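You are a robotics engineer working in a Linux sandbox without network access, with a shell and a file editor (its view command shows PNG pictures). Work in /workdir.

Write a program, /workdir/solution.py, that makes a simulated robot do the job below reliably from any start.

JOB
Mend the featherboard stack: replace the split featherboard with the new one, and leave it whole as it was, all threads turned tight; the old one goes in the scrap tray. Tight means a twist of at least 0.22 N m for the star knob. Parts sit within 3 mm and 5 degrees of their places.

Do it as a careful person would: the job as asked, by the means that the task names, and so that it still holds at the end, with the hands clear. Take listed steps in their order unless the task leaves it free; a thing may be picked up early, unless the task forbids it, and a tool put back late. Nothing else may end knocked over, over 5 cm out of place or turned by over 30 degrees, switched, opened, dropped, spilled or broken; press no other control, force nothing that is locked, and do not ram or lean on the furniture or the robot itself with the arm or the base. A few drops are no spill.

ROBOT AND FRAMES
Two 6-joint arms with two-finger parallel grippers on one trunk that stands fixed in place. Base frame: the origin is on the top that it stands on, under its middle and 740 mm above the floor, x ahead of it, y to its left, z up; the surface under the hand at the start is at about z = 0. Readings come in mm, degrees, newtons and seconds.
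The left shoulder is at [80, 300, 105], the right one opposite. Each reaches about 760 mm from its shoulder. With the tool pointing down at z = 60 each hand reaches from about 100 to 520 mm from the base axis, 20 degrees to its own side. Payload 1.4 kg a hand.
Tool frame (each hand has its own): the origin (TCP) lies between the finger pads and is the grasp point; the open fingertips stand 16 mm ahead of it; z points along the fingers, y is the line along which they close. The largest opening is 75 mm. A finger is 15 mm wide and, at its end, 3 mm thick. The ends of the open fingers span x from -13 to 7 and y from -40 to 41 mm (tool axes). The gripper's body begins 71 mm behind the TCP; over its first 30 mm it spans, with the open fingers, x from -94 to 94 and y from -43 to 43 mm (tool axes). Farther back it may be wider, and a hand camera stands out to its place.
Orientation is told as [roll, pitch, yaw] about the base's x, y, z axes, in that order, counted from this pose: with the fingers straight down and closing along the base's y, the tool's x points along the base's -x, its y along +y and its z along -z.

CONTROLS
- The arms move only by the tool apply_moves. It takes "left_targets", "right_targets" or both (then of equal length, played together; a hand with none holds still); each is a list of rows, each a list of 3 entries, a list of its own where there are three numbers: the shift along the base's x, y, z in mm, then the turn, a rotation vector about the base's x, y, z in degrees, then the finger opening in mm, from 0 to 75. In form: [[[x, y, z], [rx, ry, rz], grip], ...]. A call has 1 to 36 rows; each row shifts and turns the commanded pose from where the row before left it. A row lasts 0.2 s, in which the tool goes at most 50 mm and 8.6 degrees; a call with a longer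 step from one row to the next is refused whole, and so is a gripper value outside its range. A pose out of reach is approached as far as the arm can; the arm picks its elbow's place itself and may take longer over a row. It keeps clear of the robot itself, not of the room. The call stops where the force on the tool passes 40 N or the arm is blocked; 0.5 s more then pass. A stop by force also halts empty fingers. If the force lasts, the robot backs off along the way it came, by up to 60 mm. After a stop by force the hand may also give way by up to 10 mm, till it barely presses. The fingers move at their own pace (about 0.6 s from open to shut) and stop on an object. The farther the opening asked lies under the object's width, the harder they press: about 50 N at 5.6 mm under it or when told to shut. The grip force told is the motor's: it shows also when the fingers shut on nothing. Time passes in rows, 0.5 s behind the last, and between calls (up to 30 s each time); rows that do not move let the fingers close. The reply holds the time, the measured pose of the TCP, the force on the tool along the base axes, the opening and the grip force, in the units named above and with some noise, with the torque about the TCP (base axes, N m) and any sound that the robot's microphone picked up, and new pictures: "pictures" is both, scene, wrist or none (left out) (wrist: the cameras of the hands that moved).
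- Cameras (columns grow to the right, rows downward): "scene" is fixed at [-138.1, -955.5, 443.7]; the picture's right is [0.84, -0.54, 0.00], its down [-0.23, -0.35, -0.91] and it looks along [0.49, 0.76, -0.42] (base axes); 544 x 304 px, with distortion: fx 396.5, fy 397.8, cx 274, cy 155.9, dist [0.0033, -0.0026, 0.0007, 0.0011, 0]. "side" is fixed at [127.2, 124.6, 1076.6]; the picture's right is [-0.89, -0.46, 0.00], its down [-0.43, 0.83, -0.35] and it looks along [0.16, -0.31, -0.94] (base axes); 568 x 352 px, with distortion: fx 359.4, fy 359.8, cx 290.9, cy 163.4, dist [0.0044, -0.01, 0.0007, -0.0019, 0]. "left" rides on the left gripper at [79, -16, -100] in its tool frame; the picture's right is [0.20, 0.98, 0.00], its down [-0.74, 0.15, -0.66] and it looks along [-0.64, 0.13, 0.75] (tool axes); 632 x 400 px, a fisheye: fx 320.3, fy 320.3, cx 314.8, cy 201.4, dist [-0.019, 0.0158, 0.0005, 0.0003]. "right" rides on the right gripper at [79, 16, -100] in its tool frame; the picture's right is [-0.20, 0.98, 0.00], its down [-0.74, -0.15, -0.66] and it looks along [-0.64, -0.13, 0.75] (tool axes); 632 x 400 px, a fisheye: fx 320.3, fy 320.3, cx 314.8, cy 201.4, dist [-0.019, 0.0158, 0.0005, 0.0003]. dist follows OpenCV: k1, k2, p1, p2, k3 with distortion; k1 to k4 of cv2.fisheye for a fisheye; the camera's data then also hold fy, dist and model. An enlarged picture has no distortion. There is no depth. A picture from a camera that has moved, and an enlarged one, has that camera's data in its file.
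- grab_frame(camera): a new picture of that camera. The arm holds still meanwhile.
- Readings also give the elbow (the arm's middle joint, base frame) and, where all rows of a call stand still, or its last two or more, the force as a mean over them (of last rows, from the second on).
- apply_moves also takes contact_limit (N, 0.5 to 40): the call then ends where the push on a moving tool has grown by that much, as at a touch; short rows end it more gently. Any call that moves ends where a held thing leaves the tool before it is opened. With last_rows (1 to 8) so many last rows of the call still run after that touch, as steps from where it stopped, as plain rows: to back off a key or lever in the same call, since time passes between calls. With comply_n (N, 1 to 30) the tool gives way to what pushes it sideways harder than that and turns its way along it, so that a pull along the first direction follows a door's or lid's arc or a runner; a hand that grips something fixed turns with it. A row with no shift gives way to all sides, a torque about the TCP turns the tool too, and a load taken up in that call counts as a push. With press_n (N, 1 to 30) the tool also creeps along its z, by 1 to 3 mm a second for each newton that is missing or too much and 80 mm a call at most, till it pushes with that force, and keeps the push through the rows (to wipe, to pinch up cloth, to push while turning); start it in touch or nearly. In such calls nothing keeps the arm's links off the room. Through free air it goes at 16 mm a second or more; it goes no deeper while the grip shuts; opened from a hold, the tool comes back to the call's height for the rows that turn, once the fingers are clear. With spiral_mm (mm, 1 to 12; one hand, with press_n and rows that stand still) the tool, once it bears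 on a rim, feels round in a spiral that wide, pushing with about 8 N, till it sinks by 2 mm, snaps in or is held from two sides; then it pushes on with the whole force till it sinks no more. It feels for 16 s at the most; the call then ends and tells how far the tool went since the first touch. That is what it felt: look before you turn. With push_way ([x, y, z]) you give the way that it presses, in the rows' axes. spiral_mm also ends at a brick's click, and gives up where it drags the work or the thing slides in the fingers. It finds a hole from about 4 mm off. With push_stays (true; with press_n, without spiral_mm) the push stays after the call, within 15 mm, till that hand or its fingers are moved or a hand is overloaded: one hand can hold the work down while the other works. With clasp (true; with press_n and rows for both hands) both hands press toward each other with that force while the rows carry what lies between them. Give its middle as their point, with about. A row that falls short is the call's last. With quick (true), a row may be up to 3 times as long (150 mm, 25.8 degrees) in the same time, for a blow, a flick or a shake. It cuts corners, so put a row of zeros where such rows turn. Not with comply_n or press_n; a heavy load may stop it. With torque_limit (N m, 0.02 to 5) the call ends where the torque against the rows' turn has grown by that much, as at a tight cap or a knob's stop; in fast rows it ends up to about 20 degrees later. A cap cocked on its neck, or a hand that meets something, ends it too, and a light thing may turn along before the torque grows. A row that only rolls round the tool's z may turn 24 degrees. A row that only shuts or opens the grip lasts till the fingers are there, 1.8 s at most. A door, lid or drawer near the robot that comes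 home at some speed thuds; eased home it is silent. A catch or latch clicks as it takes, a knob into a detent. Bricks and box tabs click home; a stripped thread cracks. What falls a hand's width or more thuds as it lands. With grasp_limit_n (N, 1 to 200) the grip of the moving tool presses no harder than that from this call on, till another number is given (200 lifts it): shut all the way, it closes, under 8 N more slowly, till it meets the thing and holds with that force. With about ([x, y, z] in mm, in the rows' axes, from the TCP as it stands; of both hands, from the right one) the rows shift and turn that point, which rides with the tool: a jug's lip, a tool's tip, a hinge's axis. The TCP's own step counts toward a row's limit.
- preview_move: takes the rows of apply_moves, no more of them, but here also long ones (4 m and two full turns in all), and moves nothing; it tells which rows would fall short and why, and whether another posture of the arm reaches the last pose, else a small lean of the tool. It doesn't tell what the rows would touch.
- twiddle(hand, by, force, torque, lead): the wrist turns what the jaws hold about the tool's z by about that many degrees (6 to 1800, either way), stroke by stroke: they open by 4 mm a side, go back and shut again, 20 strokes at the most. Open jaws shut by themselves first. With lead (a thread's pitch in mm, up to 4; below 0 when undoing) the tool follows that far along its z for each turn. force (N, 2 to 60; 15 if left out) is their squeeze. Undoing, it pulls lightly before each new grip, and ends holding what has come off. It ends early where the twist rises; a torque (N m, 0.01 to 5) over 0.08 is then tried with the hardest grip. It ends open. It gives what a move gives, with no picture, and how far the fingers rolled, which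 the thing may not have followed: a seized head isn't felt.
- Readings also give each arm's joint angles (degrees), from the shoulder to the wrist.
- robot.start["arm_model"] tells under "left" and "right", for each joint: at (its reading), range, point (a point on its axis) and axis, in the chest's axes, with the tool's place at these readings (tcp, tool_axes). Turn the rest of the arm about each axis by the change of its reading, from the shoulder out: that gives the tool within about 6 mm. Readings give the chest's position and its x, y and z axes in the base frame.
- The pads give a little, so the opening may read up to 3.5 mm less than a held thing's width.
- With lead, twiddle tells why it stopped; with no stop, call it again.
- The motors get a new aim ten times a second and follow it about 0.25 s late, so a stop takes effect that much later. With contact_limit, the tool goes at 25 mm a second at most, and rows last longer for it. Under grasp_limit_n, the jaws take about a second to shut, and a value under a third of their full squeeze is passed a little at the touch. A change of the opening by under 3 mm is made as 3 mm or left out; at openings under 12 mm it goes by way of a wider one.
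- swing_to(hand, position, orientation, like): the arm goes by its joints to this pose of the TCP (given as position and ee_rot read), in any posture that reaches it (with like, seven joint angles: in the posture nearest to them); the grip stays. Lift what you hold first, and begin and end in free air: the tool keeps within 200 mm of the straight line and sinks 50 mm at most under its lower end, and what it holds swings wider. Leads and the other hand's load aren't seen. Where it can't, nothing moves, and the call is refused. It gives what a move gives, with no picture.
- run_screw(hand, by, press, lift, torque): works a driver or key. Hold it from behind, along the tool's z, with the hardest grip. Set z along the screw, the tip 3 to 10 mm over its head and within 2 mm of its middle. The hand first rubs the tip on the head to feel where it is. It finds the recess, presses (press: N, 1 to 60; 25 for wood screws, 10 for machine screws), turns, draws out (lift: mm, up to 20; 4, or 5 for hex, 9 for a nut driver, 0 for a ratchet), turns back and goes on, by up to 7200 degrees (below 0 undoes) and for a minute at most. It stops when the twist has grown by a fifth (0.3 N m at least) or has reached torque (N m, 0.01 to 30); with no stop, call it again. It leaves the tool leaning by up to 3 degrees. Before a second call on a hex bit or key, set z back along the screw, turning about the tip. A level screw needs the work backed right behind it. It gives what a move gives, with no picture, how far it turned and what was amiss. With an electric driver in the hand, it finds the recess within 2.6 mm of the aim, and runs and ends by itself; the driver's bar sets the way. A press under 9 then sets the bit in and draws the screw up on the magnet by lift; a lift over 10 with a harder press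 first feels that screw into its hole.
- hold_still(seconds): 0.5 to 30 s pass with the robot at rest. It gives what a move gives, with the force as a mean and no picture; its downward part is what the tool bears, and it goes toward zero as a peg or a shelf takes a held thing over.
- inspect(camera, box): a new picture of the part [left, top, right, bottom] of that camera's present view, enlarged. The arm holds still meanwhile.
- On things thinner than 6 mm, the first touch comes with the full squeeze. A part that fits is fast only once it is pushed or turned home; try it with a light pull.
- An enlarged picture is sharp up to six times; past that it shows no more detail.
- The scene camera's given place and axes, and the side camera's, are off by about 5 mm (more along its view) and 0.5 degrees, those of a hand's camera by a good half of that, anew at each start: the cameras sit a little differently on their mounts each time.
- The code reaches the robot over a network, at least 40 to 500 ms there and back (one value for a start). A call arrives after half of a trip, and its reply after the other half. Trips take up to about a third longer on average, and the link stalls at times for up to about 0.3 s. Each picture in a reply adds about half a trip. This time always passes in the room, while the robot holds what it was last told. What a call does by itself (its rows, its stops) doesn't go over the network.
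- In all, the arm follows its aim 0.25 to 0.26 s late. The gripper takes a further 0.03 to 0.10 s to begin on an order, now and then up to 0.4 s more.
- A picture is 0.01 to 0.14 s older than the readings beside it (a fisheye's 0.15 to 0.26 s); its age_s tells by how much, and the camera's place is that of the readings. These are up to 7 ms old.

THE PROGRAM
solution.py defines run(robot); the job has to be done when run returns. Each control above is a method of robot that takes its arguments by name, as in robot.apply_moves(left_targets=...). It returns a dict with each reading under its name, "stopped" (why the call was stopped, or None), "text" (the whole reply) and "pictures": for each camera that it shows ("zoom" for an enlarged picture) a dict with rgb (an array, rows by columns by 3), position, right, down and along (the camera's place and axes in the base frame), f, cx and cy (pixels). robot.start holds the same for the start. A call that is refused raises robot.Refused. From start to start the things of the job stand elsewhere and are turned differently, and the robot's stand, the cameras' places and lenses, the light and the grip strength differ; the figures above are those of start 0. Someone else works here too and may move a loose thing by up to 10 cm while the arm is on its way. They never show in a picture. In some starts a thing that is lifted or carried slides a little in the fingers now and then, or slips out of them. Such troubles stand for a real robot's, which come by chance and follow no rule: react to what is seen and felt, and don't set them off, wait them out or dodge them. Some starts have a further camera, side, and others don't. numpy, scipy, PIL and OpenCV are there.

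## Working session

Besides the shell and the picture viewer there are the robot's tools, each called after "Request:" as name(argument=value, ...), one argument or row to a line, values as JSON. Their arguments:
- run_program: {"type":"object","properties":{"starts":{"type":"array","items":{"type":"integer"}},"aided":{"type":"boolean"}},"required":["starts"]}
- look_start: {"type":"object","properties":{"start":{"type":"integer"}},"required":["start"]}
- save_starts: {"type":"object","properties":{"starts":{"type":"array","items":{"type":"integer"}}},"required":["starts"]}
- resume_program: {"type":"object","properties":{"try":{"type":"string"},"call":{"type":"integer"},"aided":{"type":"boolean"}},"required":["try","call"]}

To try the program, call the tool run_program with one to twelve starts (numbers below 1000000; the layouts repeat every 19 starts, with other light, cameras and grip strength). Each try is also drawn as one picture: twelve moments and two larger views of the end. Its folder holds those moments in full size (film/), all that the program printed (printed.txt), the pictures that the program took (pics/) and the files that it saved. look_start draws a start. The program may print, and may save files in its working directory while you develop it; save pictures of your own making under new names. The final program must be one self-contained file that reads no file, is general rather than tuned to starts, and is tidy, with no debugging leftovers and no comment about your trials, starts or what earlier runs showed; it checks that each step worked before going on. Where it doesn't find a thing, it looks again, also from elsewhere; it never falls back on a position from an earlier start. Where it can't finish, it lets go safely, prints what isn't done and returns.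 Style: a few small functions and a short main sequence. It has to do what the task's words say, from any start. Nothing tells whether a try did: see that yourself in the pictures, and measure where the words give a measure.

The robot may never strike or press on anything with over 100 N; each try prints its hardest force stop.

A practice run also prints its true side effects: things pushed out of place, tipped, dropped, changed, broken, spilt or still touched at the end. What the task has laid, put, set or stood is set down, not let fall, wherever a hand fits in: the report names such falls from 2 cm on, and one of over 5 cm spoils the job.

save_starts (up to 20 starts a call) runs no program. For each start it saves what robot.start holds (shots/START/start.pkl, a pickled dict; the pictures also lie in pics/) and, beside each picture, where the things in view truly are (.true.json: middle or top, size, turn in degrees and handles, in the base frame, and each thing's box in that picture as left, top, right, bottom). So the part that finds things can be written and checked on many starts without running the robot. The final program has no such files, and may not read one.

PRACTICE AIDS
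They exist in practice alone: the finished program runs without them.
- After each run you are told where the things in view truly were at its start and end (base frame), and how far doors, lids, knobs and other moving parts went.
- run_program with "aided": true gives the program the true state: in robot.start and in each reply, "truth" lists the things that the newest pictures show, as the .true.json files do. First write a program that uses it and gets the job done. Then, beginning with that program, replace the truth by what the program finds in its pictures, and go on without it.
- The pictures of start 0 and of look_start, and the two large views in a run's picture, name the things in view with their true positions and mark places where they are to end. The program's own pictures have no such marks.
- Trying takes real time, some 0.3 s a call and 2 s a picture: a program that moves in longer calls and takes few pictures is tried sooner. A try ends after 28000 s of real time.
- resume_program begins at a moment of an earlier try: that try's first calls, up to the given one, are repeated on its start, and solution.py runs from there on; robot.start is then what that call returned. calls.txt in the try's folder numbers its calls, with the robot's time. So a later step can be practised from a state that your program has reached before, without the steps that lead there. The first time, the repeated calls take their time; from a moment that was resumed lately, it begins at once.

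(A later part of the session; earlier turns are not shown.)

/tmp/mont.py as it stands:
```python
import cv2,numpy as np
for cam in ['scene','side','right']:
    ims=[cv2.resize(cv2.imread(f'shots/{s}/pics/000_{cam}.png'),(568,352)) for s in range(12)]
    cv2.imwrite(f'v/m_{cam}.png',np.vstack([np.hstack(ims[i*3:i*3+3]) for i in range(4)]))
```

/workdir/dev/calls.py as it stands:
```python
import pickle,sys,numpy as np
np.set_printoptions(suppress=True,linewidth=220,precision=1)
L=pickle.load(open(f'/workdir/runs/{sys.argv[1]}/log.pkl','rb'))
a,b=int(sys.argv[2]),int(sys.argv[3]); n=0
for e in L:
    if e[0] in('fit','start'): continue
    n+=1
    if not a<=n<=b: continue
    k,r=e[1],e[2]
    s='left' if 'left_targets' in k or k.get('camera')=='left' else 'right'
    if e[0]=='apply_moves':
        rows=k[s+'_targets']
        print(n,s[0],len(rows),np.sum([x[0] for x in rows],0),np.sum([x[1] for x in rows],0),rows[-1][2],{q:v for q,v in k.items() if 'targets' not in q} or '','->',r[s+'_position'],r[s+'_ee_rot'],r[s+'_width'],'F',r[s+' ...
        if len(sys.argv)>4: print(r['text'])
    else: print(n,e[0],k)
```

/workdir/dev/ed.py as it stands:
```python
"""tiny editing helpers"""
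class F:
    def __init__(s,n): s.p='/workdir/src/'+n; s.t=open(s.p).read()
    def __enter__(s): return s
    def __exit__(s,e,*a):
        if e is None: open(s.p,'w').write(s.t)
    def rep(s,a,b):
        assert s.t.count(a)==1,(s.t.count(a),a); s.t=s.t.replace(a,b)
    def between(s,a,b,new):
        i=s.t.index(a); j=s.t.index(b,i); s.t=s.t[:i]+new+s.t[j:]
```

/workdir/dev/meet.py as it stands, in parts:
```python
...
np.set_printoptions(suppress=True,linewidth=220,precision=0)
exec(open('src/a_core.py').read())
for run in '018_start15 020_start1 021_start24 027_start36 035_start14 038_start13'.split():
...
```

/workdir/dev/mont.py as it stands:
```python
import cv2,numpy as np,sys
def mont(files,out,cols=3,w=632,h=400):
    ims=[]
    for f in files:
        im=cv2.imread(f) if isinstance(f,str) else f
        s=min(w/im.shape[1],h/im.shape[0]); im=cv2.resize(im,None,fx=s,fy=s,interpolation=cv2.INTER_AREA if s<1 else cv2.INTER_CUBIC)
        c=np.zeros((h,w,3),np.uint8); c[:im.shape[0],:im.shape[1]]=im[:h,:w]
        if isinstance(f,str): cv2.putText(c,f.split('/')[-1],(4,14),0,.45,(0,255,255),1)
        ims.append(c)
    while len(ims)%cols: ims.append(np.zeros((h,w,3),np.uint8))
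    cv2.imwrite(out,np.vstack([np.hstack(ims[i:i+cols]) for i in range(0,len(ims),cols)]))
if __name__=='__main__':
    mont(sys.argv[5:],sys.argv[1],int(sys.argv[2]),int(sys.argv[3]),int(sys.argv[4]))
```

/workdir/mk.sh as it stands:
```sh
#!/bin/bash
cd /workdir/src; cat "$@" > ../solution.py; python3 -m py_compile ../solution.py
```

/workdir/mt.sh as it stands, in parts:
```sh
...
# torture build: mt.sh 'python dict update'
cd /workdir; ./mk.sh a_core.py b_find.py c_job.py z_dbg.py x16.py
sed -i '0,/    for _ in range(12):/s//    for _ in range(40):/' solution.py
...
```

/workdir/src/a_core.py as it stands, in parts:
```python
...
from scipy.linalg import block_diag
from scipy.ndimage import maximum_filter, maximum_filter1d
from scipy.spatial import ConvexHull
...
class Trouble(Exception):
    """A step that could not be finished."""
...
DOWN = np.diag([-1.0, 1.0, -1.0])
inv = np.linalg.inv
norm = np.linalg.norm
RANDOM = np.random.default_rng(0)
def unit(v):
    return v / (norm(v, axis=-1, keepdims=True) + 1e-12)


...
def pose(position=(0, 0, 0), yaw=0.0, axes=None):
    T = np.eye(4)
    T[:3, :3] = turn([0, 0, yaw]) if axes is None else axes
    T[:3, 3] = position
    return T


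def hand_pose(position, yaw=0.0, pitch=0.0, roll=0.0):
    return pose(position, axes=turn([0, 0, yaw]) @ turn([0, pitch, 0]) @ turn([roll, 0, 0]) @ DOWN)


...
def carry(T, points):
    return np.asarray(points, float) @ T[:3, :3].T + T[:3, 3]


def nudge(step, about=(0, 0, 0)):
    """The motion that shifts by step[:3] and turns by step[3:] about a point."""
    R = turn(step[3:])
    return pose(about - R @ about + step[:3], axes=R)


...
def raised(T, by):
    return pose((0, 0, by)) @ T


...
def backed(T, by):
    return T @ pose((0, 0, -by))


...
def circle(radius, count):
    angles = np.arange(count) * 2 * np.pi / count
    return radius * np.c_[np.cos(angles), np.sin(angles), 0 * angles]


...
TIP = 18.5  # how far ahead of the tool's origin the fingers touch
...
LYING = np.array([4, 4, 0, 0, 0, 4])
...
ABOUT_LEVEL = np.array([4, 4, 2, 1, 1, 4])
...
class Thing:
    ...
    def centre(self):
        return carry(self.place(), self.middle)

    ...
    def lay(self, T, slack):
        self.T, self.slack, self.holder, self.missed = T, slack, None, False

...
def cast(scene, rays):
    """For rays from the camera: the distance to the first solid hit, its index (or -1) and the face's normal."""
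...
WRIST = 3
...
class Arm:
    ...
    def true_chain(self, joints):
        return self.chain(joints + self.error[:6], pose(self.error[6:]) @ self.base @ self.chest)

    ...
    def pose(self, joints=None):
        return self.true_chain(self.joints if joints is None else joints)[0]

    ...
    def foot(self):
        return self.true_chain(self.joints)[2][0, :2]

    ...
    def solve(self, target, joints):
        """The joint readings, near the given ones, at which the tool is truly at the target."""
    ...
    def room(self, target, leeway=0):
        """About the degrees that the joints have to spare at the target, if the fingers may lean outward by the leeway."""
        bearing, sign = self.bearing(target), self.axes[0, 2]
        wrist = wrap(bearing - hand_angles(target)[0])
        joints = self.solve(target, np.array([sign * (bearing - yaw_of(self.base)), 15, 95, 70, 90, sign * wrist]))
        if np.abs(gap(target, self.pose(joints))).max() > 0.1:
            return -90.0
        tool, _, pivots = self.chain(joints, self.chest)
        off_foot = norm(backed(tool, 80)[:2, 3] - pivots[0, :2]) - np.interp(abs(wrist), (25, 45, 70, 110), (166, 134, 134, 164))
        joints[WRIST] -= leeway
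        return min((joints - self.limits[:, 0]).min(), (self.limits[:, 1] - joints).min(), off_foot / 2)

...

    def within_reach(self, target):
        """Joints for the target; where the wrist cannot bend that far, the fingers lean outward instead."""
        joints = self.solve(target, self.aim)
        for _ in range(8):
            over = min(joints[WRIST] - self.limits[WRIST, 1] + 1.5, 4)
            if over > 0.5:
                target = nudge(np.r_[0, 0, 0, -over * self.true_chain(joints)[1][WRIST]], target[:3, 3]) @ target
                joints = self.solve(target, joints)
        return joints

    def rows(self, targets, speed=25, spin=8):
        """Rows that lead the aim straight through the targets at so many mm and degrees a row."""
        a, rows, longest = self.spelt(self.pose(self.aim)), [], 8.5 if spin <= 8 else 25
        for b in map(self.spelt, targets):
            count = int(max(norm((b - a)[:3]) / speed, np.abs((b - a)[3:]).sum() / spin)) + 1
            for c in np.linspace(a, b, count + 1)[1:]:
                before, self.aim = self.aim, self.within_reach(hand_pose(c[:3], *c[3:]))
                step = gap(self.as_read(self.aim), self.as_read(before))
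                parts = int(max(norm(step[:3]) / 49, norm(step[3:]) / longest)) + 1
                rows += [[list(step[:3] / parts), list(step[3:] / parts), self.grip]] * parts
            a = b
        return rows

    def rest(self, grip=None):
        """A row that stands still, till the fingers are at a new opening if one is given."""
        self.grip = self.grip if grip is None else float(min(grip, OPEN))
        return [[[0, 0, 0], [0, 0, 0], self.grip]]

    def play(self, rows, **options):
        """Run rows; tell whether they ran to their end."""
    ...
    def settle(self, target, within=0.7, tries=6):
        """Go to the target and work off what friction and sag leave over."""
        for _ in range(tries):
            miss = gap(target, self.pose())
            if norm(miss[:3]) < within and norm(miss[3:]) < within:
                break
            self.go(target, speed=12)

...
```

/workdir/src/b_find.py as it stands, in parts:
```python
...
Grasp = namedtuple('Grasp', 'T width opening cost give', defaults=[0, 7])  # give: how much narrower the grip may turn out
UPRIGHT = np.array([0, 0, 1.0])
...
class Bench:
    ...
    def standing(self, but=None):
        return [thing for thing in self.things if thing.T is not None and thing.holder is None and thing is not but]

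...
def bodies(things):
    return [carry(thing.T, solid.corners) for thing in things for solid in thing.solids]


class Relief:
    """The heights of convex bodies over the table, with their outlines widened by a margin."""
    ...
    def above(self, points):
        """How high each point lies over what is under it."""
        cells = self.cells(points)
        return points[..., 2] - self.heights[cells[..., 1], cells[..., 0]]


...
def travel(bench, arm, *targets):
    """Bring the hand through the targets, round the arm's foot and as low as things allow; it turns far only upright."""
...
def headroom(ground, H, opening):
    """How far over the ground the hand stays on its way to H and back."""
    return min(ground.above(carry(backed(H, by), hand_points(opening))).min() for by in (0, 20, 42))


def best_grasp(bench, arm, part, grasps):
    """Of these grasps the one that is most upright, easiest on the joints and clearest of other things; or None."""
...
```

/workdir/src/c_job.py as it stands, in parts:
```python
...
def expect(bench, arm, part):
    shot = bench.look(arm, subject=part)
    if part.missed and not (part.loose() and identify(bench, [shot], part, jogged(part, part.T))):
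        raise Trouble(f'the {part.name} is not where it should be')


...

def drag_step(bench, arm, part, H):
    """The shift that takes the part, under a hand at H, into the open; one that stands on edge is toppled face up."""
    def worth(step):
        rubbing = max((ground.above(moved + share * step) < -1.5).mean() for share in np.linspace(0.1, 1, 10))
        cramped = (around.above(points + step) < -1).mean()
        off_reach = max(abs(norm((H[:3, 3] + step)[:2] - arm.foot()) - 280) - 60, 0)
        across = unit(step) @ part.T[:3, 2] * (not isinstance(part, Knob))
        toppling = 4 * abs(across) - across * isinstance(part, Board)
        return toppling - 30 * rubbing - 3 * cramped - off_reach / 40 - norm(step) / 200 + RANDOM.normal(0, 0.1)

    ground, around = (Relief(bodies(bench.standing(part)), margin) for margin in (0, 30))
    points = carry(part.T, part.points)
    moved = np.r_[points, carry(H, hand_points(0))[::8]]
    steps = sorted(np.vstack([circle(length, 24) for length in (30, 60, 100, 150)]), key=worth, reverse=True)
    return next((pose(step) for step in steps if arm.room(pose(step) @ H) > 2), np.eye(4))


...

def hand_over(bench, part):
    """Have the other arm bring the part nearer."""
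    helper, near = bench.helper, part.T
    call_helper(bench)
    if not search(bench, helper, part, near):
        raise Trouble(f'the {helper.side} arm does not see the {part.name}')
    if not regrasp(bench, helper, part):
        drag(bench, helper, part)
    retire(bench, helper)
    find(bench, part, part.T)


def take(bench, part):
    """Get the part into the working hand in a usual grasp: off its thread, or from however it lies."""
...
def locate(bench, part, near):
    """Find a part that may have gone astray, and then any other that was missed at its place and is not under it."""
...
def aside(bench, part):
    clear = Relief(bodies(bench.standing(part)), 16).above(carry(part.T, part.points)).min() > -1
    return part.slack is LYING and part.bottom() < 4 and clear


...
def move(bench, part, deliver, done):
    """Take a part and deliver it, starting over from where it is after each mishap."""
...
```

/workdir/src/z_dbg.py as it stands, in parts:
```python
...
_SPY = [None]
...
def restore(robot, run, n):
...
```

```bash
cd /workdir && rm -rf src_old6 && cp -r src src_old6 && python3 - <<'E'
import sys; sys.path.insert(0,'dev')
from ed import F
with F('a_core.py') as f:
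    f.between('    def within_reach(self, target):','    def rows(self','''    def within_reach(self, target):
        """Joints for the target; where the wrist cannot bend or turn that far, the hand turns less instead."""
        joints = self.solve(target, self.aim)
        for _ in range(10):
            over = (joints - np.clip(joints, self.limits[:, 0] + 1.5, self.limits[:, 1] - 1.5))[WRIST:].clip(-4, 4)
            if np.abs(over).max() > 0.5:
                target = nudge(np.r_[0, 0, 0, -over @ self.true_chain(joints)[1][WRIST:]], target[:3, 3]) @ target
                joints = self.solve(target, joints)
        return joints

''')
    f.rep('''        joints[WRIST] -= leeway
        return min((joints - self.limits[:, 0]).min(), (self.limits[:, 1] - joints).min(), off_foot / 2)''','''        off_mast = norm(backed(tool, 185)[:2, 3]) - 110
        joints[WRIST] -= leeway
        return min((joints - self.limits[:, 0]).min(), (self.limits[:, 1] - joints).min(), off_foot / 2, off_mast / 2)''')
    f.rep('from scipy.ndimage import maximum_filter, maximum_filter1d','from scipy.ndimage import maximum_filter, maximum_filter1d, minimum_filter')
with F('c_job.py') as f:
    f.between('def drag_step(','def hand_over','''def ways_out(bench, arm, part):
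    """Shifts that take the part into the open, the best first; one that stands on edge is toppled face up."""
    def worth(step):
        rubbing = max((ground.above(points + share * step) < -1.5).mean() for share in np.linspace(0.1, 1, 10))
        cramped = (around.above(points + step) < -1).mean() + 0.5 * (tried.above(points + step) < -1).mean()
        off_reach = max(abs(norm((part.centre() + step)[:2] - arm.foot()) - 280) - 60, 0)
        across = unit(step) @ part.T[:3, 2] * (not isinstance(part, Knob))
        toppling = 4 * abs(across) - across * isinstance(part, Board)
        return toppling - 30 * rubbing - 4 * cramped - off_reach / 60 - norm(step) / 300 + RANDOM.normal(0, 0.1)

    others, points = bodies(bench.standing(part)), carry(part.T, part.points)
    ground, around, tried = Relief(others), Relief(others, 30), Relief(part.shunned, 10)
    ground.heights = minimum_filter(ground.heights, 7)  # what it only grazes will guide it
    return sorted(np.vstack([circle(length, 24) for length in (45, 75, 110, 150)]), key=worth, reverse=True)


def touches(part, step):
    """Poses of the shut hand with which to shift the part, and how far to sink from them: behind it, or on its top."""
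    def hands(tips):
        return [backed(hand_pose(tips, yaw, pitch, roll), TIP) for yaw in range(0, 360, 20)
                for pitch, roll in [(0, 0), *circle(28, 8)[:, :2], *circle(54, 8)[:, :2]]]

    heart, own = carry(part.T, part.heart), Relief(bodies([part]), 2)
    if part.slack is ABOUT_LEVEL:
        behind = heart + unit(step) * (((carry(part.T, part.corners) - heart) @ unit(step)).min() - 11)
        yield [H for H in hands(behind) if min(headroom(own, H, 0), headroom(own, raised(H, 15), 0)) > 0.5], 3
    eye = pose(heart + 200 * UPRIGHT, axes=DOWN)
    depth = cast([(solid, inv(eye) @ part.T) for solid in part.solids], UPRIGHT[None])[0]
    yield hands(carry(eye, (depth - 2) * UPRIGHT)), 12


def plan_drag(bench, arm, part):
    """The best touch on the part, how far to sink from it, and the step that the hand then has room for."""
    ground = Relief(bodies(bench.standing(part)), 1)
    for step in ways_out(bench, arm, part)[:25]:
        for hands, sink in touches(part, step):
            free = [H for H in hands if all(headroom(ground, pose(share * step) @ H, 0) > 0.5 for share in np.linspace(1, 0, 6))]
            touch = best_grasp(bench, arm, part, [Grasp(inv(part.T) @ H, 0, 0) for H in free])
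            if touch and arm.room(pose(step) @ part.T @ touch.T) > 2:
                return touch.T, sink, pose(step)
    raise Trouble(f'the {part.name} is out of reach')


def drag(bench, arm, part):
    """Shift the part along the table with the shut fingertips."""
    G, sink, step = plan_drag(bench, arm, part)
    part.failed.append(part.T @ G)
    part.shunned += bodies([part])
    arm.rest(0)
    travel(bench, arm, raised(part.T @ G, 25))
    expect(bench, arm, part)
    arm.settle(raised(part.T @ G, 6), 1.5, 3)
    H = raised(part.T @ G, -sink)
    arm.play(arm.rows([H, step @ H, step @ raised(H, 40)], 6) + arm.rest() + arm.rest(40))
    locate(bench, part, step @ part.T)


''')
E
cat > src/x15.py <<'E'

_CASES = {429: ('038_start7', 326, 'red'), 797: ('038_start13', 739, 'split'), 355: ('038_start1', 338, 'red'), 576: ('038_start1', 338, 'red')}
def run(robot):
    bench = restore(robot, *_CASES[_CASE][:2])
    part = getattr(bench, _CASES[_CASE][2])
    bench.worker.take(_SPY[0]._r.start); bench.worker.aim = bench.worker.joints
    bench.worker.doubt = bench.worker.doubt + np.diag([1,.3,.3,1,1,1,1,1,.5])**2
    part.lay(None, LYING)
    bench.worker.grip = 60.0
    move(bench, part, park, lambda b, p: aside(b, p) and p.T[2, 2] > 0.9 and p.T[0, 3] < -30)
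E
./mk.sh a_core.py b_find.py c_job.py x15.py z_dbg.py; echo "_CASE = 429" >> solution.py
```

```text
(no output)
```

Request:
resume_program(
  try="038_start7",
  call=429,
  aided=true,
)

```text
start 7: the program ran to its end; ended at 1807 s after 310 calls; force stops 0; side effects: none; picture: runs/039_start7/film.png
truly, at the start (base frame, mm): new featherboard middle [284.0, -52.0, 7.0], turned 171.0 degrees; spacer block middle [350.0, -250.0, 29.0], turned -90.0 degrees; red featherboard middle [359.0, -250.0, 45.0], turned -90.0 degrees; clamp bar middle [350.0, -250.0, 56.0], turned -90.0 degrees; star knob middle [350.0, -210.0, 73.0], turned -90.0 degrees; star knob middle [350.0, -290.0, 73.0], turned -90.0 degrees; split featherboard middle [359.0, -250.0, 13.0], turned -90.0 degrees; scrap tray top [345.0, -540.0, 4.0], turned -90.0 degrees; scrap tray middle [345.0, -540.0, 16.0], turned -90.0 degrees; leaflet middle [691.0, -283.0, 133.0], turned -92.0 degrees
truly, at the end (base frame, mm): new featherboard middle [284.0, -49.0, 7.0], turned 173.0 degrees; spacer block middle [350.0, -249.0, 29.0], turned -89.0 degrees; red featherboard middle [415.0, -131.0, 18.0], turned 91.0 degrees; clamp bar middle [179.0, -149.0, 4.0], turned 0.0 degrees; star knob middle [287.0, -88.0, 13.0], turned 31.0 degrees; star knob middle [413.0, -383.0, 13.0], turned 104.0 degrees; split featherboard middle [359.0, -249.0, 13.0], turned -89.0 degrees; scrap tray top [345.0, -540.0, 4.0], turned -90.0 degrees; leaflet middle [691.0, -283.0, 133.0], turned -92.0 degrees; scrap tray middle [345.0, -540.0, 16.0], turned -90.0 degrees
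ABORTED
```

```bash
cd /workdir && python3 dev/lg.py 039_start7 0 400 | cut -c1-170 | head -70
```

```text
< find mid (66 -46 19) tilt 162 TRUE (66 -46 20 yaw -180 tilt 152) c11 L4 (1 fails)
> regrasp red (55 -46 23 -180 -18 0) c11 L4
> drag red (55 -46 23 -180 -18 0) c11 L4
< find mid (66 -44 18) tilt 172 TRUE (66 -45 19 yaw -180 tilt 153) c22 L8 (1 fails)
> regrasp red (56 -44 23 -178 -8 -1) c22 L8
> drag red (56 -44 23 -178 -8 -1) c22 L8
< find mid (71 56 7) tilt 180 TRUE (66 53 20 yaw -180 tilt 152) c33 L12 (1 fails)
> regrasp red (62 56 14 180 0 1) c33 L12
> drag red (62 56 14 180 0 1) c33 L12
! drag: something is in the way of the right arm L13
< find mid (66 53 20) tilt 153 TRUE (66 53 19 yaw -180 tilt 153) c46 L16 (1 fails)
> regrasp red (55 53 22 180 -27 0) c46 L16
> drag red (55 53 22 180 -27 0) c46 L16
< find mid (65 118 21) tilt 152 TRUE (65 117 20 yaw -179 tilt 153) c56 L20
> regrasp red (53 117 23 -180 -28 1) c56 L20
> drag red (53 117 23 -180 -28 1) c56 L20
< find mid (65 117 18) tilt 154 TRUE (65 117 19 yaw -179 tilt 154) c73 L27 (3 fails)
> regrasp red (54 117 20 -180 -26 0) c73 L27
> drag red (54 117 20 -180 -26 0) c73 L27
< find mid (66 117 18) tilt 154 TRUE (65 117 19 yaw -179 tilt 155) c86 L31 (1 fails)
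> regrasp red (54 117 21 180 -26 0) c86 L31
> drag red (54 117 21 180 -26 0) c86 L31
< find mid (66 117 12) tilt 170 TRUE (65 117 19 yaw -180 tilt 155) c97 L35 (1 fails)
> regrasp red (56 117 18 -179 -10 0) c97 L35
> drag red (56 117 18 -179 -10 0) c97 L35
< find mid (66 117 19) tilt 153 TRUE (66 118 18 yaw -180 tilt 156) c110 L39 (1 fails)
< find mid (66 118 19) tilt 155 TRUE (66 118 18 yaw -180 tilt 156) c119 L42
> regrasp red (54 118 21 -180 -25 0) c119 L42
> drag red (54 118 21 -180 -25 0) c119 L42
< find mid (66 118 19) tilt 155 TRUE (66 118 18 yaw -180 tilt 156) c132 L46 (1 fails)
> regrasp red (54 119 21 180 -25 0) c132 L46
> drag red (54 119 21 180 -25 0) c132 L46
< find mid (66 118 19) tilt 156 TRUE (66 118 18 yaw -180 tilt 156) c143 L50 (1 fails)
> regrasp red (55 118 22 -180 -24 0) c143 L50
> drag red (55 118 22 -180 -24 0) c143 L50
< find mid (65 118 18) tilt 173 TRUE (66 118 18 yaw -180 tilt 156) c161 L57 (3 fails)
> regrasp red (57 118 26 179 7 0) c161 L57
> drag red (57 118 26 179 7 0) c161 L57
! drag: the red is not where it should be L58 (1 fails)
< find mid (66 119 19) tilt 155 TRUE (66 118 18 yaw -180 tilt 156) c172 L61
> regrasp red (54 119 22 179 -25 0) c172 L61
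> drag red (54 119 22 179 -25 0) c172 L61
< find mid (66 118 18) tilt 156 TRUE (66 118 18 yaw -180 tilt 156) c184 L65 (1 fails)
> regrasp red (55 118 21 -179 -24 0) c184 L65
> drag red (55 118 21 -179 -24 0) c184 L65
< find mid (66 118 19) tilt 154 TRUE (65 118 19 yaw -180 tilt 154) c195 L69 (1 fails)
> regrasp red (54 118 21 -180 -26 0) c195 L69
> drag red (54 118 21 -180 -26 0) c195 L69
< find mid (66 118 19) tilt 155 TRUE (65 118 19 yaw -180 tilt 154) c207 L73 (1 fails)
> regrasp red (54 118 21 -180 -25 0) c207 L73
> drag red (54 118 21 -180 -25 0) c207 L73
< find mid (66 118 18) tilt 156 TRUE (66 118 19 yaw -180 tilt 155) c219 L77 (1 fails)
> regrasp red (55 118 21 -179 -24 0) c219 L77
> drag red (55 118 21 -179 -24 0) c219 L77
< find mid (65 118 20) tilt 153 TRUE (65 119 19 yaw -179 tilt 153) c231 L81 (1 fails)
< find mid (65 119 20) tilt 153 TRUE (65 119 19 yaw -179 tilt 153) c240 L84
> regrasp red (54 119 22 -180 -27 1) c240 L84
> drag red (54 119 22 -180 -27 1) c240 L84
! drag: the red is not where it should be L85 (1 fails)
< find mid (64 119 20) tilt 152 TRUE (65 119 19 yaw -179 tilt 153) c251 L88
> regrasp red (53 119 22 180 -28 1) c251 L88
> drag red (53 119 22 180 -28 1) c251 L88
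< find mid (65 119 19) tilt 152 TRUE (65 119 19 yaw -179 tilt 155) c263 L92 (1 fails)
> regrasp red (53 119 21 -180 -28 1) c263 L92
> drag red (53 119 21 -180 -28 1) c263 L92
< find mid (65 119 18) tilt 155 TRUE (65 119 19 yaw -179 tilt 155) c276 L96 (1 fails)
> regrasp red (54 119 21 -180 -25 1) c276 L96
> drag red (54 119 21 -180 -25 1) c276 L96
< find mid (65 120 18) tilt 154 TRUE (65 119 18 yaw -179 tilt 155) c287 L100 (1 fails)
> regrasp red (54 120 21 179 -26 1) c287 L100
```

```bash
cd /workdir && python3 dev/calls.py 039_start7 56 92 | grep -v "grab\|inspect" | cut -c1-200; python3 dev/mont.py v/m.png 3 520 330 runs/039_start7/look019.jpg runs/039_start7/look020.jpg runs/039_start7/look020i.jpg runs/039_start7/look021.jpg runs/039_start7/look028.jpg runs/039_start7/look032.jpg
```

```text
57 r 11 [-11.6  27.7 -25.5] [-0.6 -0.2 55. ] 0.0  -> [412.5, -131.8, 69.5] [-0.5, -0.3, 76.7] 0.0 F [1.1, 0.7, 0.4] Tz -0.03 1074.0 
59 r 3 [  0.2  -0.1 -17.5] [0.5 0.1 0.3] 0.0  -> [412.6, -132.0, 52.0] [-0.5, -0.7, 77.6] 0.0 F [-0.4, 0.5, 0.2] Tz 0.02 1076.0 
60 r 36 [-150.9    1.8   23.6] [ 0.4  0.2 -0.2] 0.0  -> [262.2, -129.4, 73.5] [-0.1, -1.0, 77.3] 0.0 F [-0.1, -0.3, -0.7] Tz 0.0 1084.1 
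61 r 2 [0 0 0] [0 0 0] 40.0  -> [262.2, -129.1, 74.1] [-0.2, -1.2, 77.3] 40.1 F [0.2, -0.7, 0.6] Tz 0.05 1085.7 
62 r 6 [  8.6 -23.   62.7] [-0.3 -0.3 -3.7] 40.0  -> [269.3, -151.1, 136.4] [-0.6, -0.9, 73.9] 40.1 F [-0.4, -0.6, -1.8] Tz 0.0 1088.2 
64 r 10 [124.3  56.2 -40.9] [  0.    0.3 -14.9] 40.0  -> [393.8, -94.2, 98.0] [-0.5, -1.3, 59.2] 40.1 F [-1.3, -2.0, -0.7] Tz 0.04 1093.6 
66 r 13 [ 40.4 -15.9   1.7] [-1.  -0.8 69.9] 40.0  -> [435.1, -110.8, 96.9] [-0.7, 0.1, 128.5] 40.1 F [0.6, 0.1, -0.5] Tz -0.02 1097.7 
68 r 12 [-183.7  -22.3   41.6] [ 0.3 -0.1 14.6] 40.0  -> [251.1, -134.1, 138.3] [-1.1, -0.2, 143.2] 40.1 F [0.5, 0.3, -0.6] Tz -0.01 1104.6 
70 r 12 [184.7 -15.9 -40.1] [ -0.1  -0.1 -14.9] 40.0  -> [435.6, -148.7, 102.2] [-1.4, -0.2, 128.6] 40.1 F [-0.7, -0.3, -0.3] Tz 0.03 1110.2 
72 r 31 [17.7 40.7 -1.4] [   3.8    2.7 -210. ] 40.0  -> [454.6, -109.8, 97.9] [0.9, 0.5, -81.4] 40.1 F [2.8, 0.7, 1.5] Tz -0.01 1118.2 
74 r 28 [-43.3 -31.8 -30.9] [ 25.4  -6.4 159. ] 0.0  -> [410.4, -140.4, 70.0] [0.7, -28.7, 77.0] 0.0 F [0.6, 0.0, 0.2] Tz 0.02 1129.9 
76 r 3 [  2.1   0.4 -18.3] [-0.3 -0.   0.2] 0.0  -> [411.7, -140.6, 52.5] [0.7, -28.4, 77.2] 0.0 F [2.2, 0.2, -0.2] Tz 0.0 1132.2 
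77 r 2 [ 0.5  0.2 -1. ] [ 0.  -0.   0.1] 0.0  -> [411.9, -139.7, 52.0] [0.6, -28.4, 77.4] 0.0 F [-0.8, 0.5, 0.3] Tz -0.03 1133.4 
78 r 2 [ 0.4 -0.3 -0.7] [0. 0. 0.] 0.0  -> [412.5, -140.0, 50.7] [0.6, -28.4, 77.4] 0.0 F [0.3, -0.2, 0.7] Tz 0.0 1134.8 
79 r 36 [-150.9    1.1   17.8] [0.2 0.2 0. ] 0.0  -> [261.1, -139.7, 65.6] [1.3, -28.4, 77.2] 0.0 F [-0.1, -0.1, -1.2] Tz 0.0 1142.8 
80 r 3 [-0.  -0.   5.7] [ 0. -0.  0.] 40.0  -> [261.4, -139.5, 72.3] [1.3, -28.5, 77.2] 40.1 F [0.1, 0.5, 0.8] Tz 0.01 1144.5 
81 r 9 [  9.2 -13.2  63.2] [-26.7   5.8  -4.7] 40.0  -> [271.0, -153.0, 134.2] [0.2, -1.0, 72.8] 40.1 F [0.2, -0.1, -0.3] Tz 0.01 1147.5 
83 r 10 [120.5  50.6 -38.8] [ -0.3  -0.2 -14.8] 40.0  -> [390.9, -101.4, 99.0] [-0.4, -1.3, 58.4] 40.1 F [-0.7, -0.5, 0.5] Tz 0.05 1153.0 
85 r 13 [ 40.8 -18.1   1.6] [-1.  -0.9 69.8] 40.0  -> [432.8, -119.7, 97.4] [-0.8, 0.1, 127.7] 40.1 F [1.0, 0.5, 0.1] Tz -0.02 1157.1 
87 r 7 [-18.6 -13.2 -27.9] [  0.8   0.2 -30.6] 0.0  -> [414.4, -132.8, 72.9] [-1.4, -0.8, 97.4] 0.0 F [-0.2, 0.3, 0.4] Tz 0.01 1165.3 
89 r 3 [ -0.8   0.  -21.1] [-0.   0.3 -0.4] 0.0  -> [412.9, -132.6, 52.1] [-1.2, -0.8, 97.0] 0.0 F [-0.8, 0.0, 0.1] Tz 0.04 1167.6 
90 r 36 [-150.9    1.8   15.8] [ 0.2  0.4 -0. ] 0.0  -> [263.1, -132.0, 63.9] [-0.3, -0.8, 96.8] 0.0 F [-0.7, -0.5, -0.7] Tz -0.03 1175.7 
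91 r 3 [-0.  -0.   5.7] [-0. -0. -0.] 40.0  -> [264.0, -131.0, 69.9] [-0.4, -1.0, 96.8] 40.1 F [0.1, 0.2, -0.5] Tz 0.0 1177.5 
92 r 7 [-34.4 -20.1  65.8] [-0.1 -0.1 11.1] 40.0  -> [229.0, -151.3, 134.5] [-0.2, -0.8, 107.8] 40.1 F [-1.0, -1.3, -0.9] Tz 0.03 1180.2 
```

View /workdir/v/m.png

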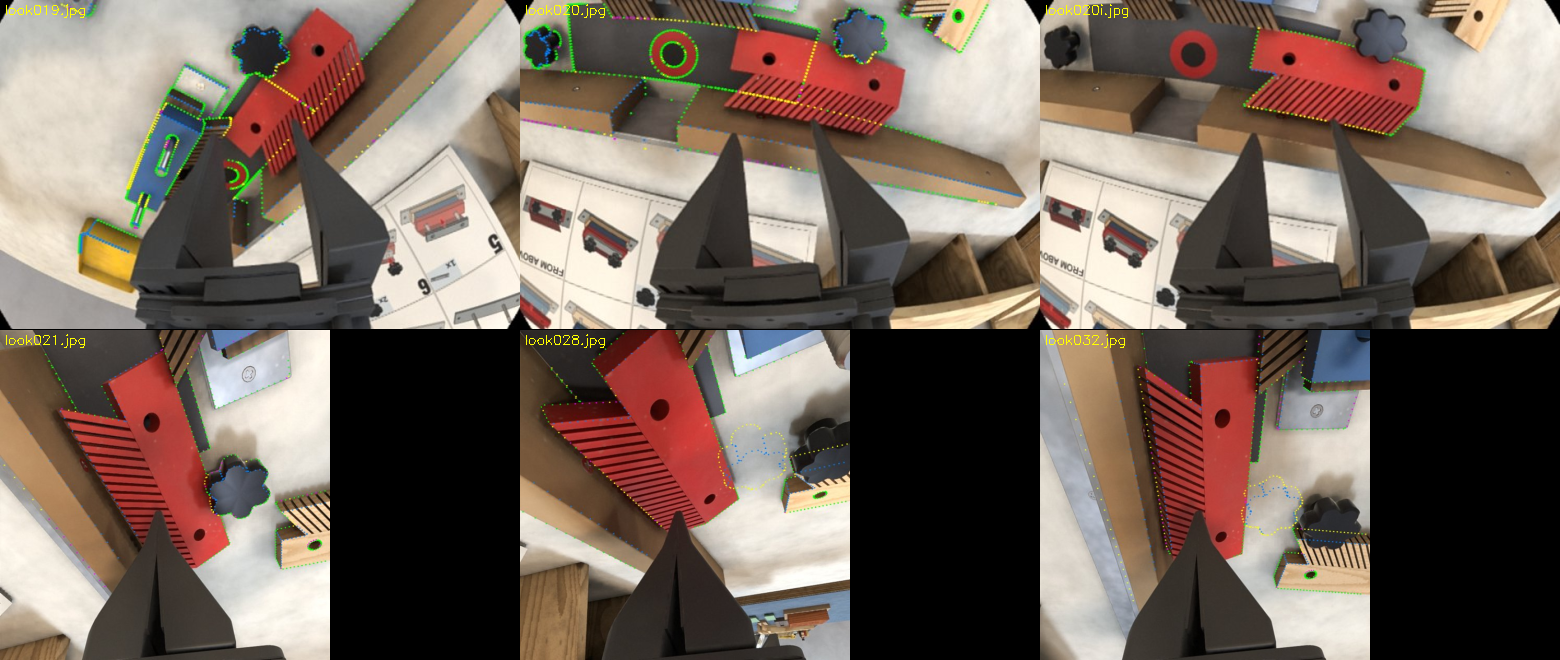

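```bash
cd /workdir && python3 - <<'E'
import sys; sys.path.insert(0,'dev')
from ed import F
with F('c_job.py') as f:
    f.rep("across = unit(step) @ part.T[:3, 2] * (not isinstance(part, Knob))","across = unit(step) @ part.T[:3, 2] * (abs(part.T[2, 2]) < 0.6 and not isinstance(part, Knob))")
    f.rep("toppling - 30 * rubbing - 4 * cramped","toppling - 15 * rubbing ** 0.5 - 4 * cramped")
    f.rep("""    part.failed.append(part.T @ G)
    part.shunned += bodies([part])
""","""    part.failed.append(part.T @ G)
    part.shunned += [carry(T, part.corners) for T in (part.T, step @ part.T)]
""")
E
./mk.sh a_core.py b_find.py c_job.py x15.py z_dbg.py; echo "_CASE = 429" >> solution.py
```

```text
(no output)
```

Request:
resume_program(
  try="038_start7",
  call=429,
  aided=true,
)

```text
start 7: the program ran to its end; ended at 1667 s after 262 calls; force stops 0; side effects: none; picture: runs/040_start7/film.png
truly, at the start (base frame, mm): new featherboard middle [284.0, -52.0, 7.0], turned 171.0 degrees; spacer block middle [350.0, -250.0, 29.0], turned -90.0 degrees; red featherboard middle [359.0, -250.0, 45.0], turned -90.0 degrees; clamp bar middle [350.0, -250.0, 56.0], turned -90.0 degrees; star knob middle [350.0, -210.0, 73.0], turned -90.0 degrees; star knob middle [350.0, -290.0, 73.0], turned -90.0 degrees; split featherboard middle [359.0, -250.0, 13.0], turned -90.0 degrees; scrap tray top [345.0, -540.0, 4.0], turned -90.0 degrees; scrap tray middle [345.0, -540.0, 16.0], turned -90.0 degrees; leaflet middle [691.0, -283.0, 133.0], turned -92.0 degrees
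truly, at the end (base frame, mm): new featherboard middle [284.0, -49.0, 7.0], turned 173.0 degrees; spacer block middle [349.0, -249.0, 29.0], turned -90.0 degrees; red featherboard middle [416.0, -285.0, 19.0], turned 90.0 degrees; clamp bar middle [179.0, -149.0, 4.0], turned 0.0 degrees; star knob middle [371.0, -118.0, 13.0], turned 85.0 degrees; star knob middle [413.0, -383.0, 13.0], turned 104.0 degrees; split featherboard middle [358.0, -249.0, 13.0], turned -90.0 degrees; scrap tray top [345.0, -540.0, 4.0], turned -90.0 degrees; scrap tray middle [345.0, -540.0, 16.0], turned -90.0 degrees; leaflet middle [691.0, -283.0, 133.0], turned -92.0 degrees
ABORTED
```

```bash
cd /workdir && python3 dev/lg.py 040_start7 0 400 | grep -v "regrasp" | cut -c1-130 | head -40;  python3 dev/calls.py 040_start7 1 130 | grep -v "grab\|inspect" | awk '$3>=12' | grep " 0.0  ->" | cut -c1-170
```

```text
< find mid (66 -46 21) tilt 151 TRUE (66 -46 20 yaw -180 tilt 152) c11 L4 (1 fails)
> drag red (55 -46 23 179 -29 0) c11 L4
< find mid (66 -45 20) tilt 152 TRUE (66 -45 20 yaw -180 tilt 153) c21 L8
> drag red (55 -45 22 180 -28 0) c21 L8
< find mid (66 -43 20) tilt 151 TRUE (66 -43 20 yaw -180 tilt 152) c32 L12 (1 fails)
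> drag red (55 -43 22 180 -28 0) c32 L12
< find mid (66 -42 19) tilt 152 TRUE (66 -43 19 yaw -180 tilt 153) c43 L16
> drag red (55 -42 21 180 -28 0) c43 L16
< find mid (66 -42 19) tilt 153 TRUE (66 -42 19 yaw -180 tilt 153) c53 L20
> drag red (55 -42 22 -180 -27 0) c53 L20
< find mid (66 -41 20) tilt 152 TRUE (66 -41 19 yaw -180 tilt 154) c64 L24
< find mid (66 -42 19) tilt 153 TRUE (66 -41 19 yaw -180 tilt 154) c73 L27
> drag red (55 -42 21 -180 -27 0) c73 L27
< find mid (66 -41 19) tilt 153 TRUE (66 -41 19 yaw -180 tilt 153) c84 L31
> drag red (55 -41 22 -180 -27 0) c84 L31
! drag: the red is not where it should be L32 (1 fails)
< find mid (66 -41 19) tilt 153 TRUE (66 -41 19 yaw -180 tilt 153) c95 L35
> drag red (55 -41 22 180 -27 0) c95 L35
< find mid (66 -41 20) tilt 150 TRUE (66 -41 19 yaw -180 tilt 153) c106 L39 (1 fails)
> drag red (55 -41 22 180 -30 0) c106 L39
! drag: the red is not where it should be L40 (1 fails)
< find mid (66 -41 19) tilt 154 TRUE (66 -41 19 yaw -180 tilt 153) c117 L43
> drag red (55 -41 22 -180 -26 0) c117 L43
< find mid (66 -40 20) tilt 151 TRUE (66 -41 19 yaw -180 tilt 153) c127 L47
> drag red (55 -40 22 179 -29 0) c127 L47
< find mid (66 -40 20) tilt 153 TRUE (66 -40 19 yaw -180 tilt 153) c137 L51
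> drag red (55 -40 22 180 -27 0) c137 L51
< find mid (66 -40 19) tilt 157 TRUE (66 -40 19 yaw -180 tilt 154) c147 L55 (1 fails)
> drag red (55 -40 22 -179 -23 0) c147 L55
< find mid (66 -40 19) tilt 154 TRUE (66 -39 19 yaw -180 tilt 154) c157 L59
> drag red (55 -39 21 180 -26 0) c157 L59
< find mid (66 -39 19) tilt 155 TRUE (66 -39 19 yaw -180 tilt 154) c168 L63
< find mid (66 -39 19) tilt 155 TRUE (66 -39 19 yaw -180 tilt 154) c177 L66
> drag red (55 -39 21 180 -25 0) c177 L66
< find mid (66 -39 20) tilt 153 TRUE (66 -39 19 yaw -180 tilt 154) c188 L70
> drag red (55 -39 22 180 -26 0) c188 L70
< find mid (66 -38 19) tilt 153 TRUE (66 -38 19 yaw -180 tilt 153) c198 L74
> drag red (55 -38 22 180 -27 0) c198 L74
! drag: the red is not where it should be L75 (1 fails)
< find mid (66 -38 20) tilt 152 TRUE (66 -38 19 yaw -180 tilt 153) c209 L78
12 r 14 [-29.7  -1.2 -32. ] [-1.3  0.  79.6] 0.0  -> [414.5, -299.6, 73.1] [-1.2, -0.7, 76.1] 0.0 F [0.6, -0.1, 0.9] Tz -0.02 947.4 
22 r 17 [  2.8  -0.7 -25.3] [-1.8 -0.1 99.8] 0.0  -> [414.4, -298.9, 71.4] [-1.2, 0.1, 96.6] 0.0 F [-1.9, -0.1, -0.1] Tz 0.03 976.0 
33 r 14 [  3.3  -5.5 -25.8] [  1.4   0.3 -81.1] 0.0  -> [418.3, -297.1, 70.7] [1.0, -0.1, -82.9] 0.0 F [-0.6, 0.1, -0.6] Tz 0.01 1007.9 
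54 r 31 [  6.7  28.4 -27.5] [   3.6   -0.1 -205.9] 0.0  -> [419.8, -296.4, 72.1] [1.0, 0.2, -102.8] 0.0 F [-0.3, 0.4, 0.3] Tz 0.02 1070.2 
85 r 23 [  0.5  25.1 -44.4] [  21.   -20.  -102.2] 0.0  -> [411.6, -300.2, 71.0] [20.3, -19.9, -3.0] 0.0 F [-0.1, 0.2, 1.0] Tz 0.03 1154.1 
96 r 18 [ -3.4 -20.4 -43.7] [-20.1 -19.7  65.1] 0.0  -> [410.0, -283.3, 67.9] [-18.2, -21.7, -3.3] 0.0 F [1.4, -0.5, -1.0] Tz 0.02 1182.6 
118 r 12 [ -1.7  24.8 -28.6] [ 21.2 -18.1 -29.3] 0.0  -> [408.4, -299.3, 71.0] [-19.7, -20.7, 77.4] 0.0 F [0.2, -0.3, 0.1] Tz 0.02 1242.3 
128 r 14 [ -5.4   5.2 -25.1] [-15.6 -22.4 -42.8] 0.0  -> [412.5, -288.3, 73.0] [21.8, -18.6, -83.5] 0.0 F [-0.1, 0.2, 0.3] Tz 0.0 1273.7 
```

```bash
cd /workdir && cat dev/p1.py; (time python3 dev/p1.py 0 1 2 3 4 5 6 7 8 9 10 11 12 13 14 15 16 17 18) 2>&1 | cut -c1-200
```

```text
"""offline planning test on the true layouts"""
import sys,time,json,glob; sys.path.insert(0,'/workdir/dev')
from rp import *
from mont import mont
m=load()
np.set_printoptions(suppress=True,precision=0)
def setup(s):
    start=pickle.load(open(f'/workdir/shots/{s}/start.pkl','rb'))
    d=json.load(open(f'/workdir/shots/{s}/pics/000_scene.true.json')); d={t['name']:t for t in (d if isinstance(d,list) else d['things'])}
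    b=m.Bench(Fake(start)); y0=d['clamp bar']['centre'][1]
    b.worker.base=b.helper.base=m.pose((-350,-y0,0))
    n=d['new featherboard']; b.new.lay(b.worker.base@m.pose((*n['centre'][:2],0),n['yaw']+90)@m.pose((-9,0,0)),m.LYING)
    b.tray.lay(m.pose((-5,-290,0)),m.LYING)
    return b
def plan(b,extra=()):
    im=np.full((800,450,3),255,np.uint8)
    def px(p): return np.int32(np.c_[p[:,0]+320,400-p[:,1]])
    for t in b.standing():
        for c in m.bodies([t]): cv2.fillConvexPoly(im,cv2.convexHull(px(c)),m.COLOURS[t.colour][::-1])
    for t,T in extra:
        for s in t.solids: cv2.polylines(im,[cv2.convexHull(px(m.carry(T,s.corners)))],True,m.COLOURS[t.colour][::-1],2)
    cv2.circle(im,tuple(px(b.worker.foot()[None])[0]),40,(0,0,0),1)
    return im
if __name__=='__main__':
    ims=[]
    for s in map(int,sys.argv[1:]):
        b=setup(s); t=time.time()
        ps=[b.spacer,b.red,b.bar]+b.knobs[::-1]
        m.plan_parking(b,ps); t1=time.time()
        g=m.best_grasp(b,b.worker,b.new,b.new.usual); t2=time.time()
        g2=None if g else m.best_grasp(b,b.worker,b.new,m.grasps_toward(b.new,b.new.stages[0]))
        print(s,b.new.T[:2,3],round(m.yaw_of(b.new.T)),'r',round(m.norm(b.new.T[:2,3]-b.worker.foot())),'usual' if g else ('tilt %.0f'%m.lean(b.new.T@g2.T) if g2 else None),[np.r_[p.home[:2,3],m.yaw_of(p.home)] for p in ps],f'{t1-t:.1f} {t2-t1:.1f} {time.time()-t2:.1f}')
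        ims.append(plan(b,[(p,p.home) for p in ps]))
    mont(ims,'v/a.png',7,225,400)
0 [-23. 194.] 87 r 361 usual [array([-110.,  -30.,    0.]), array([-160.,  120.,   30.]), array([-110., -180.,    0.]), array([-130.,  220.,    0.]), array([  40., -130.,    0.])] 0.6 0.0 0.0
1 [-82. -13.] -171 r 211 usual [array([-70., 140.,   0.]), array([  0., 210.,  30.]), array([-140., -110.,   30.]), array([-140.,   70.,    0.]), array([  40., -130.,    0.])] 0.5 0.0 0.0
2 [-121.   53.] 153 r 228 usual [array([-120., -120.,    0.]), array([-20., 190.,   0.]), array([-90., 200.,   0.]), array([-140.,  150.,    0.]), array([  40., -130.,    0.])] 0.3 0.0 0.0
3 [-165.   67.] -22 r 171 usual [array([-120., -120.,    0.]), array([  0., 140.,  90.]), array([-130.,  200.,   30.]), array([  0., 220.,   0.]), array([  40., -130.,    0.])] 0.4 0.0 0.0
4 [-29. 198.] -135 r 361 usual [array([-110.,  -20.,    0.]), array([-140., -170.,    0.]), array([-140.,  120.,   30.]), array([-110.,  170.,    0.]), array([  40., -130.,    0.])] 0.5 0.0 0.0
5 [-104.  213.] 33 r 323 usual [array([-130.,  -30.,    0.]), array([  0., 210.,  30.]), array([-160.,  110.,   30.]), array([ -90., -130.,  -30.]), array([  40., -130.,    0.])] 0.4 0.0 0.0
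6 [-63. 175.] 64 r 357 usual [array([-130.,  -10.,    0.]), array([-150., -170.,  -30.]), array([-160.,  130.,   30.]), array([ 30., 130.,   0.]), array([  40., -130.,    0.])] 0.4 0.0 0.0
7 [-65. 207.] -99 r 342 usual [array([-130.,    0.,    0.]), array([-140., -150.,    0.]), array([-160.,  140.,   30.]), array([ 20., 130.,   0.]), array([  40., -130.,    0.])] 0.3 0.0 0.0
8 [-142.  271.] 17 r 309 usual [array([-130.,  -40.,    0.]), array([  0., 190.,  30.]), array([-110., -190.,    0.]), array([-140.,   70.,   30.]), array([  40., -130.,    0.])] 0.4 0.0 0.0
9 [-63. 185.] 174 r 327 usual [array([-120.,  -40.,    0.]), array([-140., -190.,    0.]), array([-150.,  100.,   30.]), array([  0., 130.,   0.]), array([  40., -130.,    0.])] 0.4 0.0 0.0
10 [-141.  129.] -76 r 273 usual [array([-110., -130.,    0.]), array([-20., 190.,   0.]), array([-100.,  250.,    0.]), array([-140.,  -20.,    0.]), array([  40., -130.,    0.])] 0.4 0.0 0.0
11 [-23. 273.] -133 r 419 usual [array([-110.,    0.,    0.]), array([-140., -150.,    0.]), array([-130.,  140.,   30.]), array([ 40., 130.,   0.]), array([  40., -130.,    0.])] 0.4 0.0 0.0
12 [-89. 305.] -88 r 365 usual [array([-120.,  -60.,    0.]), array([-140., -210.,    0.]), array([-150.,   90.,    0.]), array([  0., 130.,   0.]), array([  40., -130.,    0.])] 0.4 0.0 0.0
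13 [-137.  200.] -102 r 293 usual [array([-120., -100.,    0.]), array([  0., 190.,  30.]), array([-160.,   40., -150.]), array([-90., 250.,   0.]), array([  40., -130.,    0.])] 0.4 0.0 0.0
14 [-80. 219.] 170 r 342 usual [array([-130.,  -20.,    0.]), array([-140., -170.,    0.]), array([ 10., 180.,  30.]), array([-140.,   90.,    0.]), array([  40., -130.,    0.])] 0.4 0.0 0.0
15 [ 31. 280.] 175 r 498 tilt 15 [array([-110.,    0.,    0.]), array([-120.,  150.,    0.]), array([-110., -150.,    0.]), array([-100.,  250.,    0.]), array([  40., -130.,    0.])] 0.4 0.1 0.6
16 [-78. 192.] 42 r 322 usual [array([-130.,  -10.,    0.]), array([-140., -160.,    0.]), array([ 20., 200.,  30.]), array([-140.,  100.,    0.]), array([  40., -130.,    0.])] 0.4 0.0 0.0
17 [-78. 298.] 78 r 408 usual [array([-130.,    0.,    0.]), array([-140., -150.,    0.]), array([-160.,  140.,   30.]), array([ 10., 130.,   0.]), array([  40., -130.,    0.])] 0.4 0.0 0.0
18 [-151.  101.] 124 r 205 usual [array([-120., -120.,    0.]), array([  0., 170.,  60.]), array([-160., -220.,   30.]), array([-110.,  190.,    0.]), array([  40., -130.,    0.])] 0.5 0.0 0.0

real	0m10.961s
user	0m10.928s
sys	0m0.149s
```

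```bash
cd /workdir && python3 - <<'E'
import sys; sys.path.insert(0,'dev')
from ed import F
with F('c_job.py') as f:
    f.between("    eye = pose(heart + 200","def plan_drag",'''    eye, offsets = heart + 900 * UPRIGHT, np.r_[circle(0, 1), circle(part.size / 8, 8)]
    rays = unit(heart + offsets - eye)
    tops = eye + rays * np.minimum(cast([(solid, pose(-eye) @ part.T) for solid in part.solids], rays)[0], 2000)[:, None]
    lowest = np.argmin(np.abs(tops[:, 2]) + norm(offsets, axis=1) / 5)  # pressed higher up, a part that leans would wedge
    yield hands(tops[lowest] + 2 * UPRIGHT), 12


''')
E
./mk.sh a_core.py b_find.py c_job.py x15.py z_dbg.py; echo "_CASE = 429" >> solution.py
```

```text
(no output)
```

Request:
resume_program(
  try="038_start7",
  call=429,
  aided=true,
)

```text
start 7: the program ran to its end; ended at 1428 s after 208 calls; force stops 0; side effects: none; picture: runs/041_start7/film.png
truly, at the start (base frame, mm): new featherboard middle [284.0, -52.0, 7.0], turned 171.0 degrees; spacer block middle [350.0, -250.0, 29.0], turned -90.0 degrees; red featherboard middle [359.0, -250.0, 45.0], turned -90.0 degrees; clamp bar middle [350.0, -250.0, 56.0], turned -90.0 degrees; star knob middle [350.0, -210.0, 73.0], turned -90.0 degrees; star knob middle [350.0, -290.0, 73.0], turned -90.0 degrees; split featherboard middle [359.0, -250.0, 13.0], turned -90.0 degrees; scrap tray top [345.0, -540.0, 4.0], turned -90.0 degrees; scrap tray middle [345.0, -540.0, 16.0], turned -90.0 degrees; leaflet middle [691.0, -283.0, 133.0], turned -92.0 degrees
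truly, at the end (base frame, mm): new featherboard middle [275.0, -48.0, 7.0], turned -180.0 degrees; spacer block middle [350.0, -249.0, 29.0], turned -89.0 degrees; red featherboard middle [200.0, -399.0, 7.0], turned 90.0 degrees; clamp bar middle [179.0, -149.0, 4.0], turned 0.0 degrees; star knob middle [370.0, -116.0, 13.0], turned 94.0 degrees; star knob middle [413.0, -383.0, 13.0], turned 104.0 degrees; split featherboard middle [359.0, -249.0, 13.0], turned -89.0 degrees; scrap tray top [345.0, -540.0, 4.0], turned -90.0 degrees; scrap tray middle [345.0, -540.0, 16.0], turned -90.0 degrees
```

```bash
cd /workdir && python3 dev/lg.py 041_start7 0 400 | grep -v "regrasp" | cut -c1-130 | head -50
```

```text
< find mid (66 -46 21) tilt 152 TRUE (66 -46 20 yaw -180 tilt 152) c11 L4 (1 fails)
> drag red (55 -46 23 179 -28 0) c11 L4
< find mid (66 -36 20) tilt 152 TRUE (66 -36 20 yaw -180 tilt 152) c21 L8
> drag red (55 -36 22 -180 -28 0) c21 L8
< find mid (66 54 22) tilt 149 TRUE (66 51 20 yaw -180 tilt 152) c33 L12 (1 fails)
> drag red (54 55 23 175 -31 2) c33 L12
< find mid (66 -10 21) tilt 150 TRUE (66 -11 20 yaw -180 tilt 152) c43 L16 (1 fails)
> drag red (55 -10 22 179 -30 0) c43 L16
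< find mid (65 129 19) tilt 153 TRUE (65 129 19 yaw -179 tilt 153) c56 L20 (1 fails)
> drag red (53 129 21 180 -27 1) c56 L20
< find mid (62 189 8) tilt 180 TRUE (62 188 7 yaw -177 tilt 180) c67 L24 (1 fails)
< find mid (62 189 7) tilt 180 TRUE (62 188 7 yaw -177 tilt 180) c76 L27
> drag red (53 188 14 -180 0 3) c76 L27
< find mid (3 303 7) tilt 180 TRUE (2 303 7 yaw -167 tilt 180) c89 L31
> hand_over red (-5 301 14 180 0 12) c89 L31
> call_helper c89 L31
> pick red (-6 303 14 180 0 12) c99 L34
> park red (-6 302 51 -179 0 13) c109 L38
< set_down mid (-147 325 7) tilt 180 TRUE (-151 322 7 yaw -30 tilt 180) c116 L40
< find mid (-151 321 7) tilt 180 TRUE (-151 322 7 yaw -30 tilt 180) c123 L43
> pick red (-143 317 14 180 0 151) c123 L43
> park red (-144 315 50 -179 0 151) c134 L47
  call 135 apply_moves STOPPED: stopped in row 5 (right hand): the held thing left the tool; the commanded pose is now the measure
< find mid (-158 318 7) tilt 180 TRUE (-157 317 7 yaw -30 tilt 180) c146 L50
> pick red (-150 313 14 180 0 150) c146 L50
> park red (-151 310 51 -179 0 150) c156 L54
< set_down mid (-53 117 65) tilt 90 TRUE (-53 118 65 yaw 120 tilt 90) c163 L56
> pick red (-48 128 65 -90 0 -150) c163 L56
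> park red (-48 130 105 -90 0 -150) c176 L60
< set_down mid (-85 -92 7) tilt 0 TRUE (-87 -91 7 yaw -150 tilt 0) c183 L62
< find mid (-87 -91 7) tilt 0 TRUE (-87 -91 7 yaw -150 tilt 0) c190 L65
> pick red (-79 -87 0 0 0 -150) c190 L65
> park red (-81 -86 40 0 0 -150) c201 L69
< set_down mid (-150 -150 7) tilt 0 TRUE (-150 -149 7 yaw -180 tilt 0) c208 L71
```

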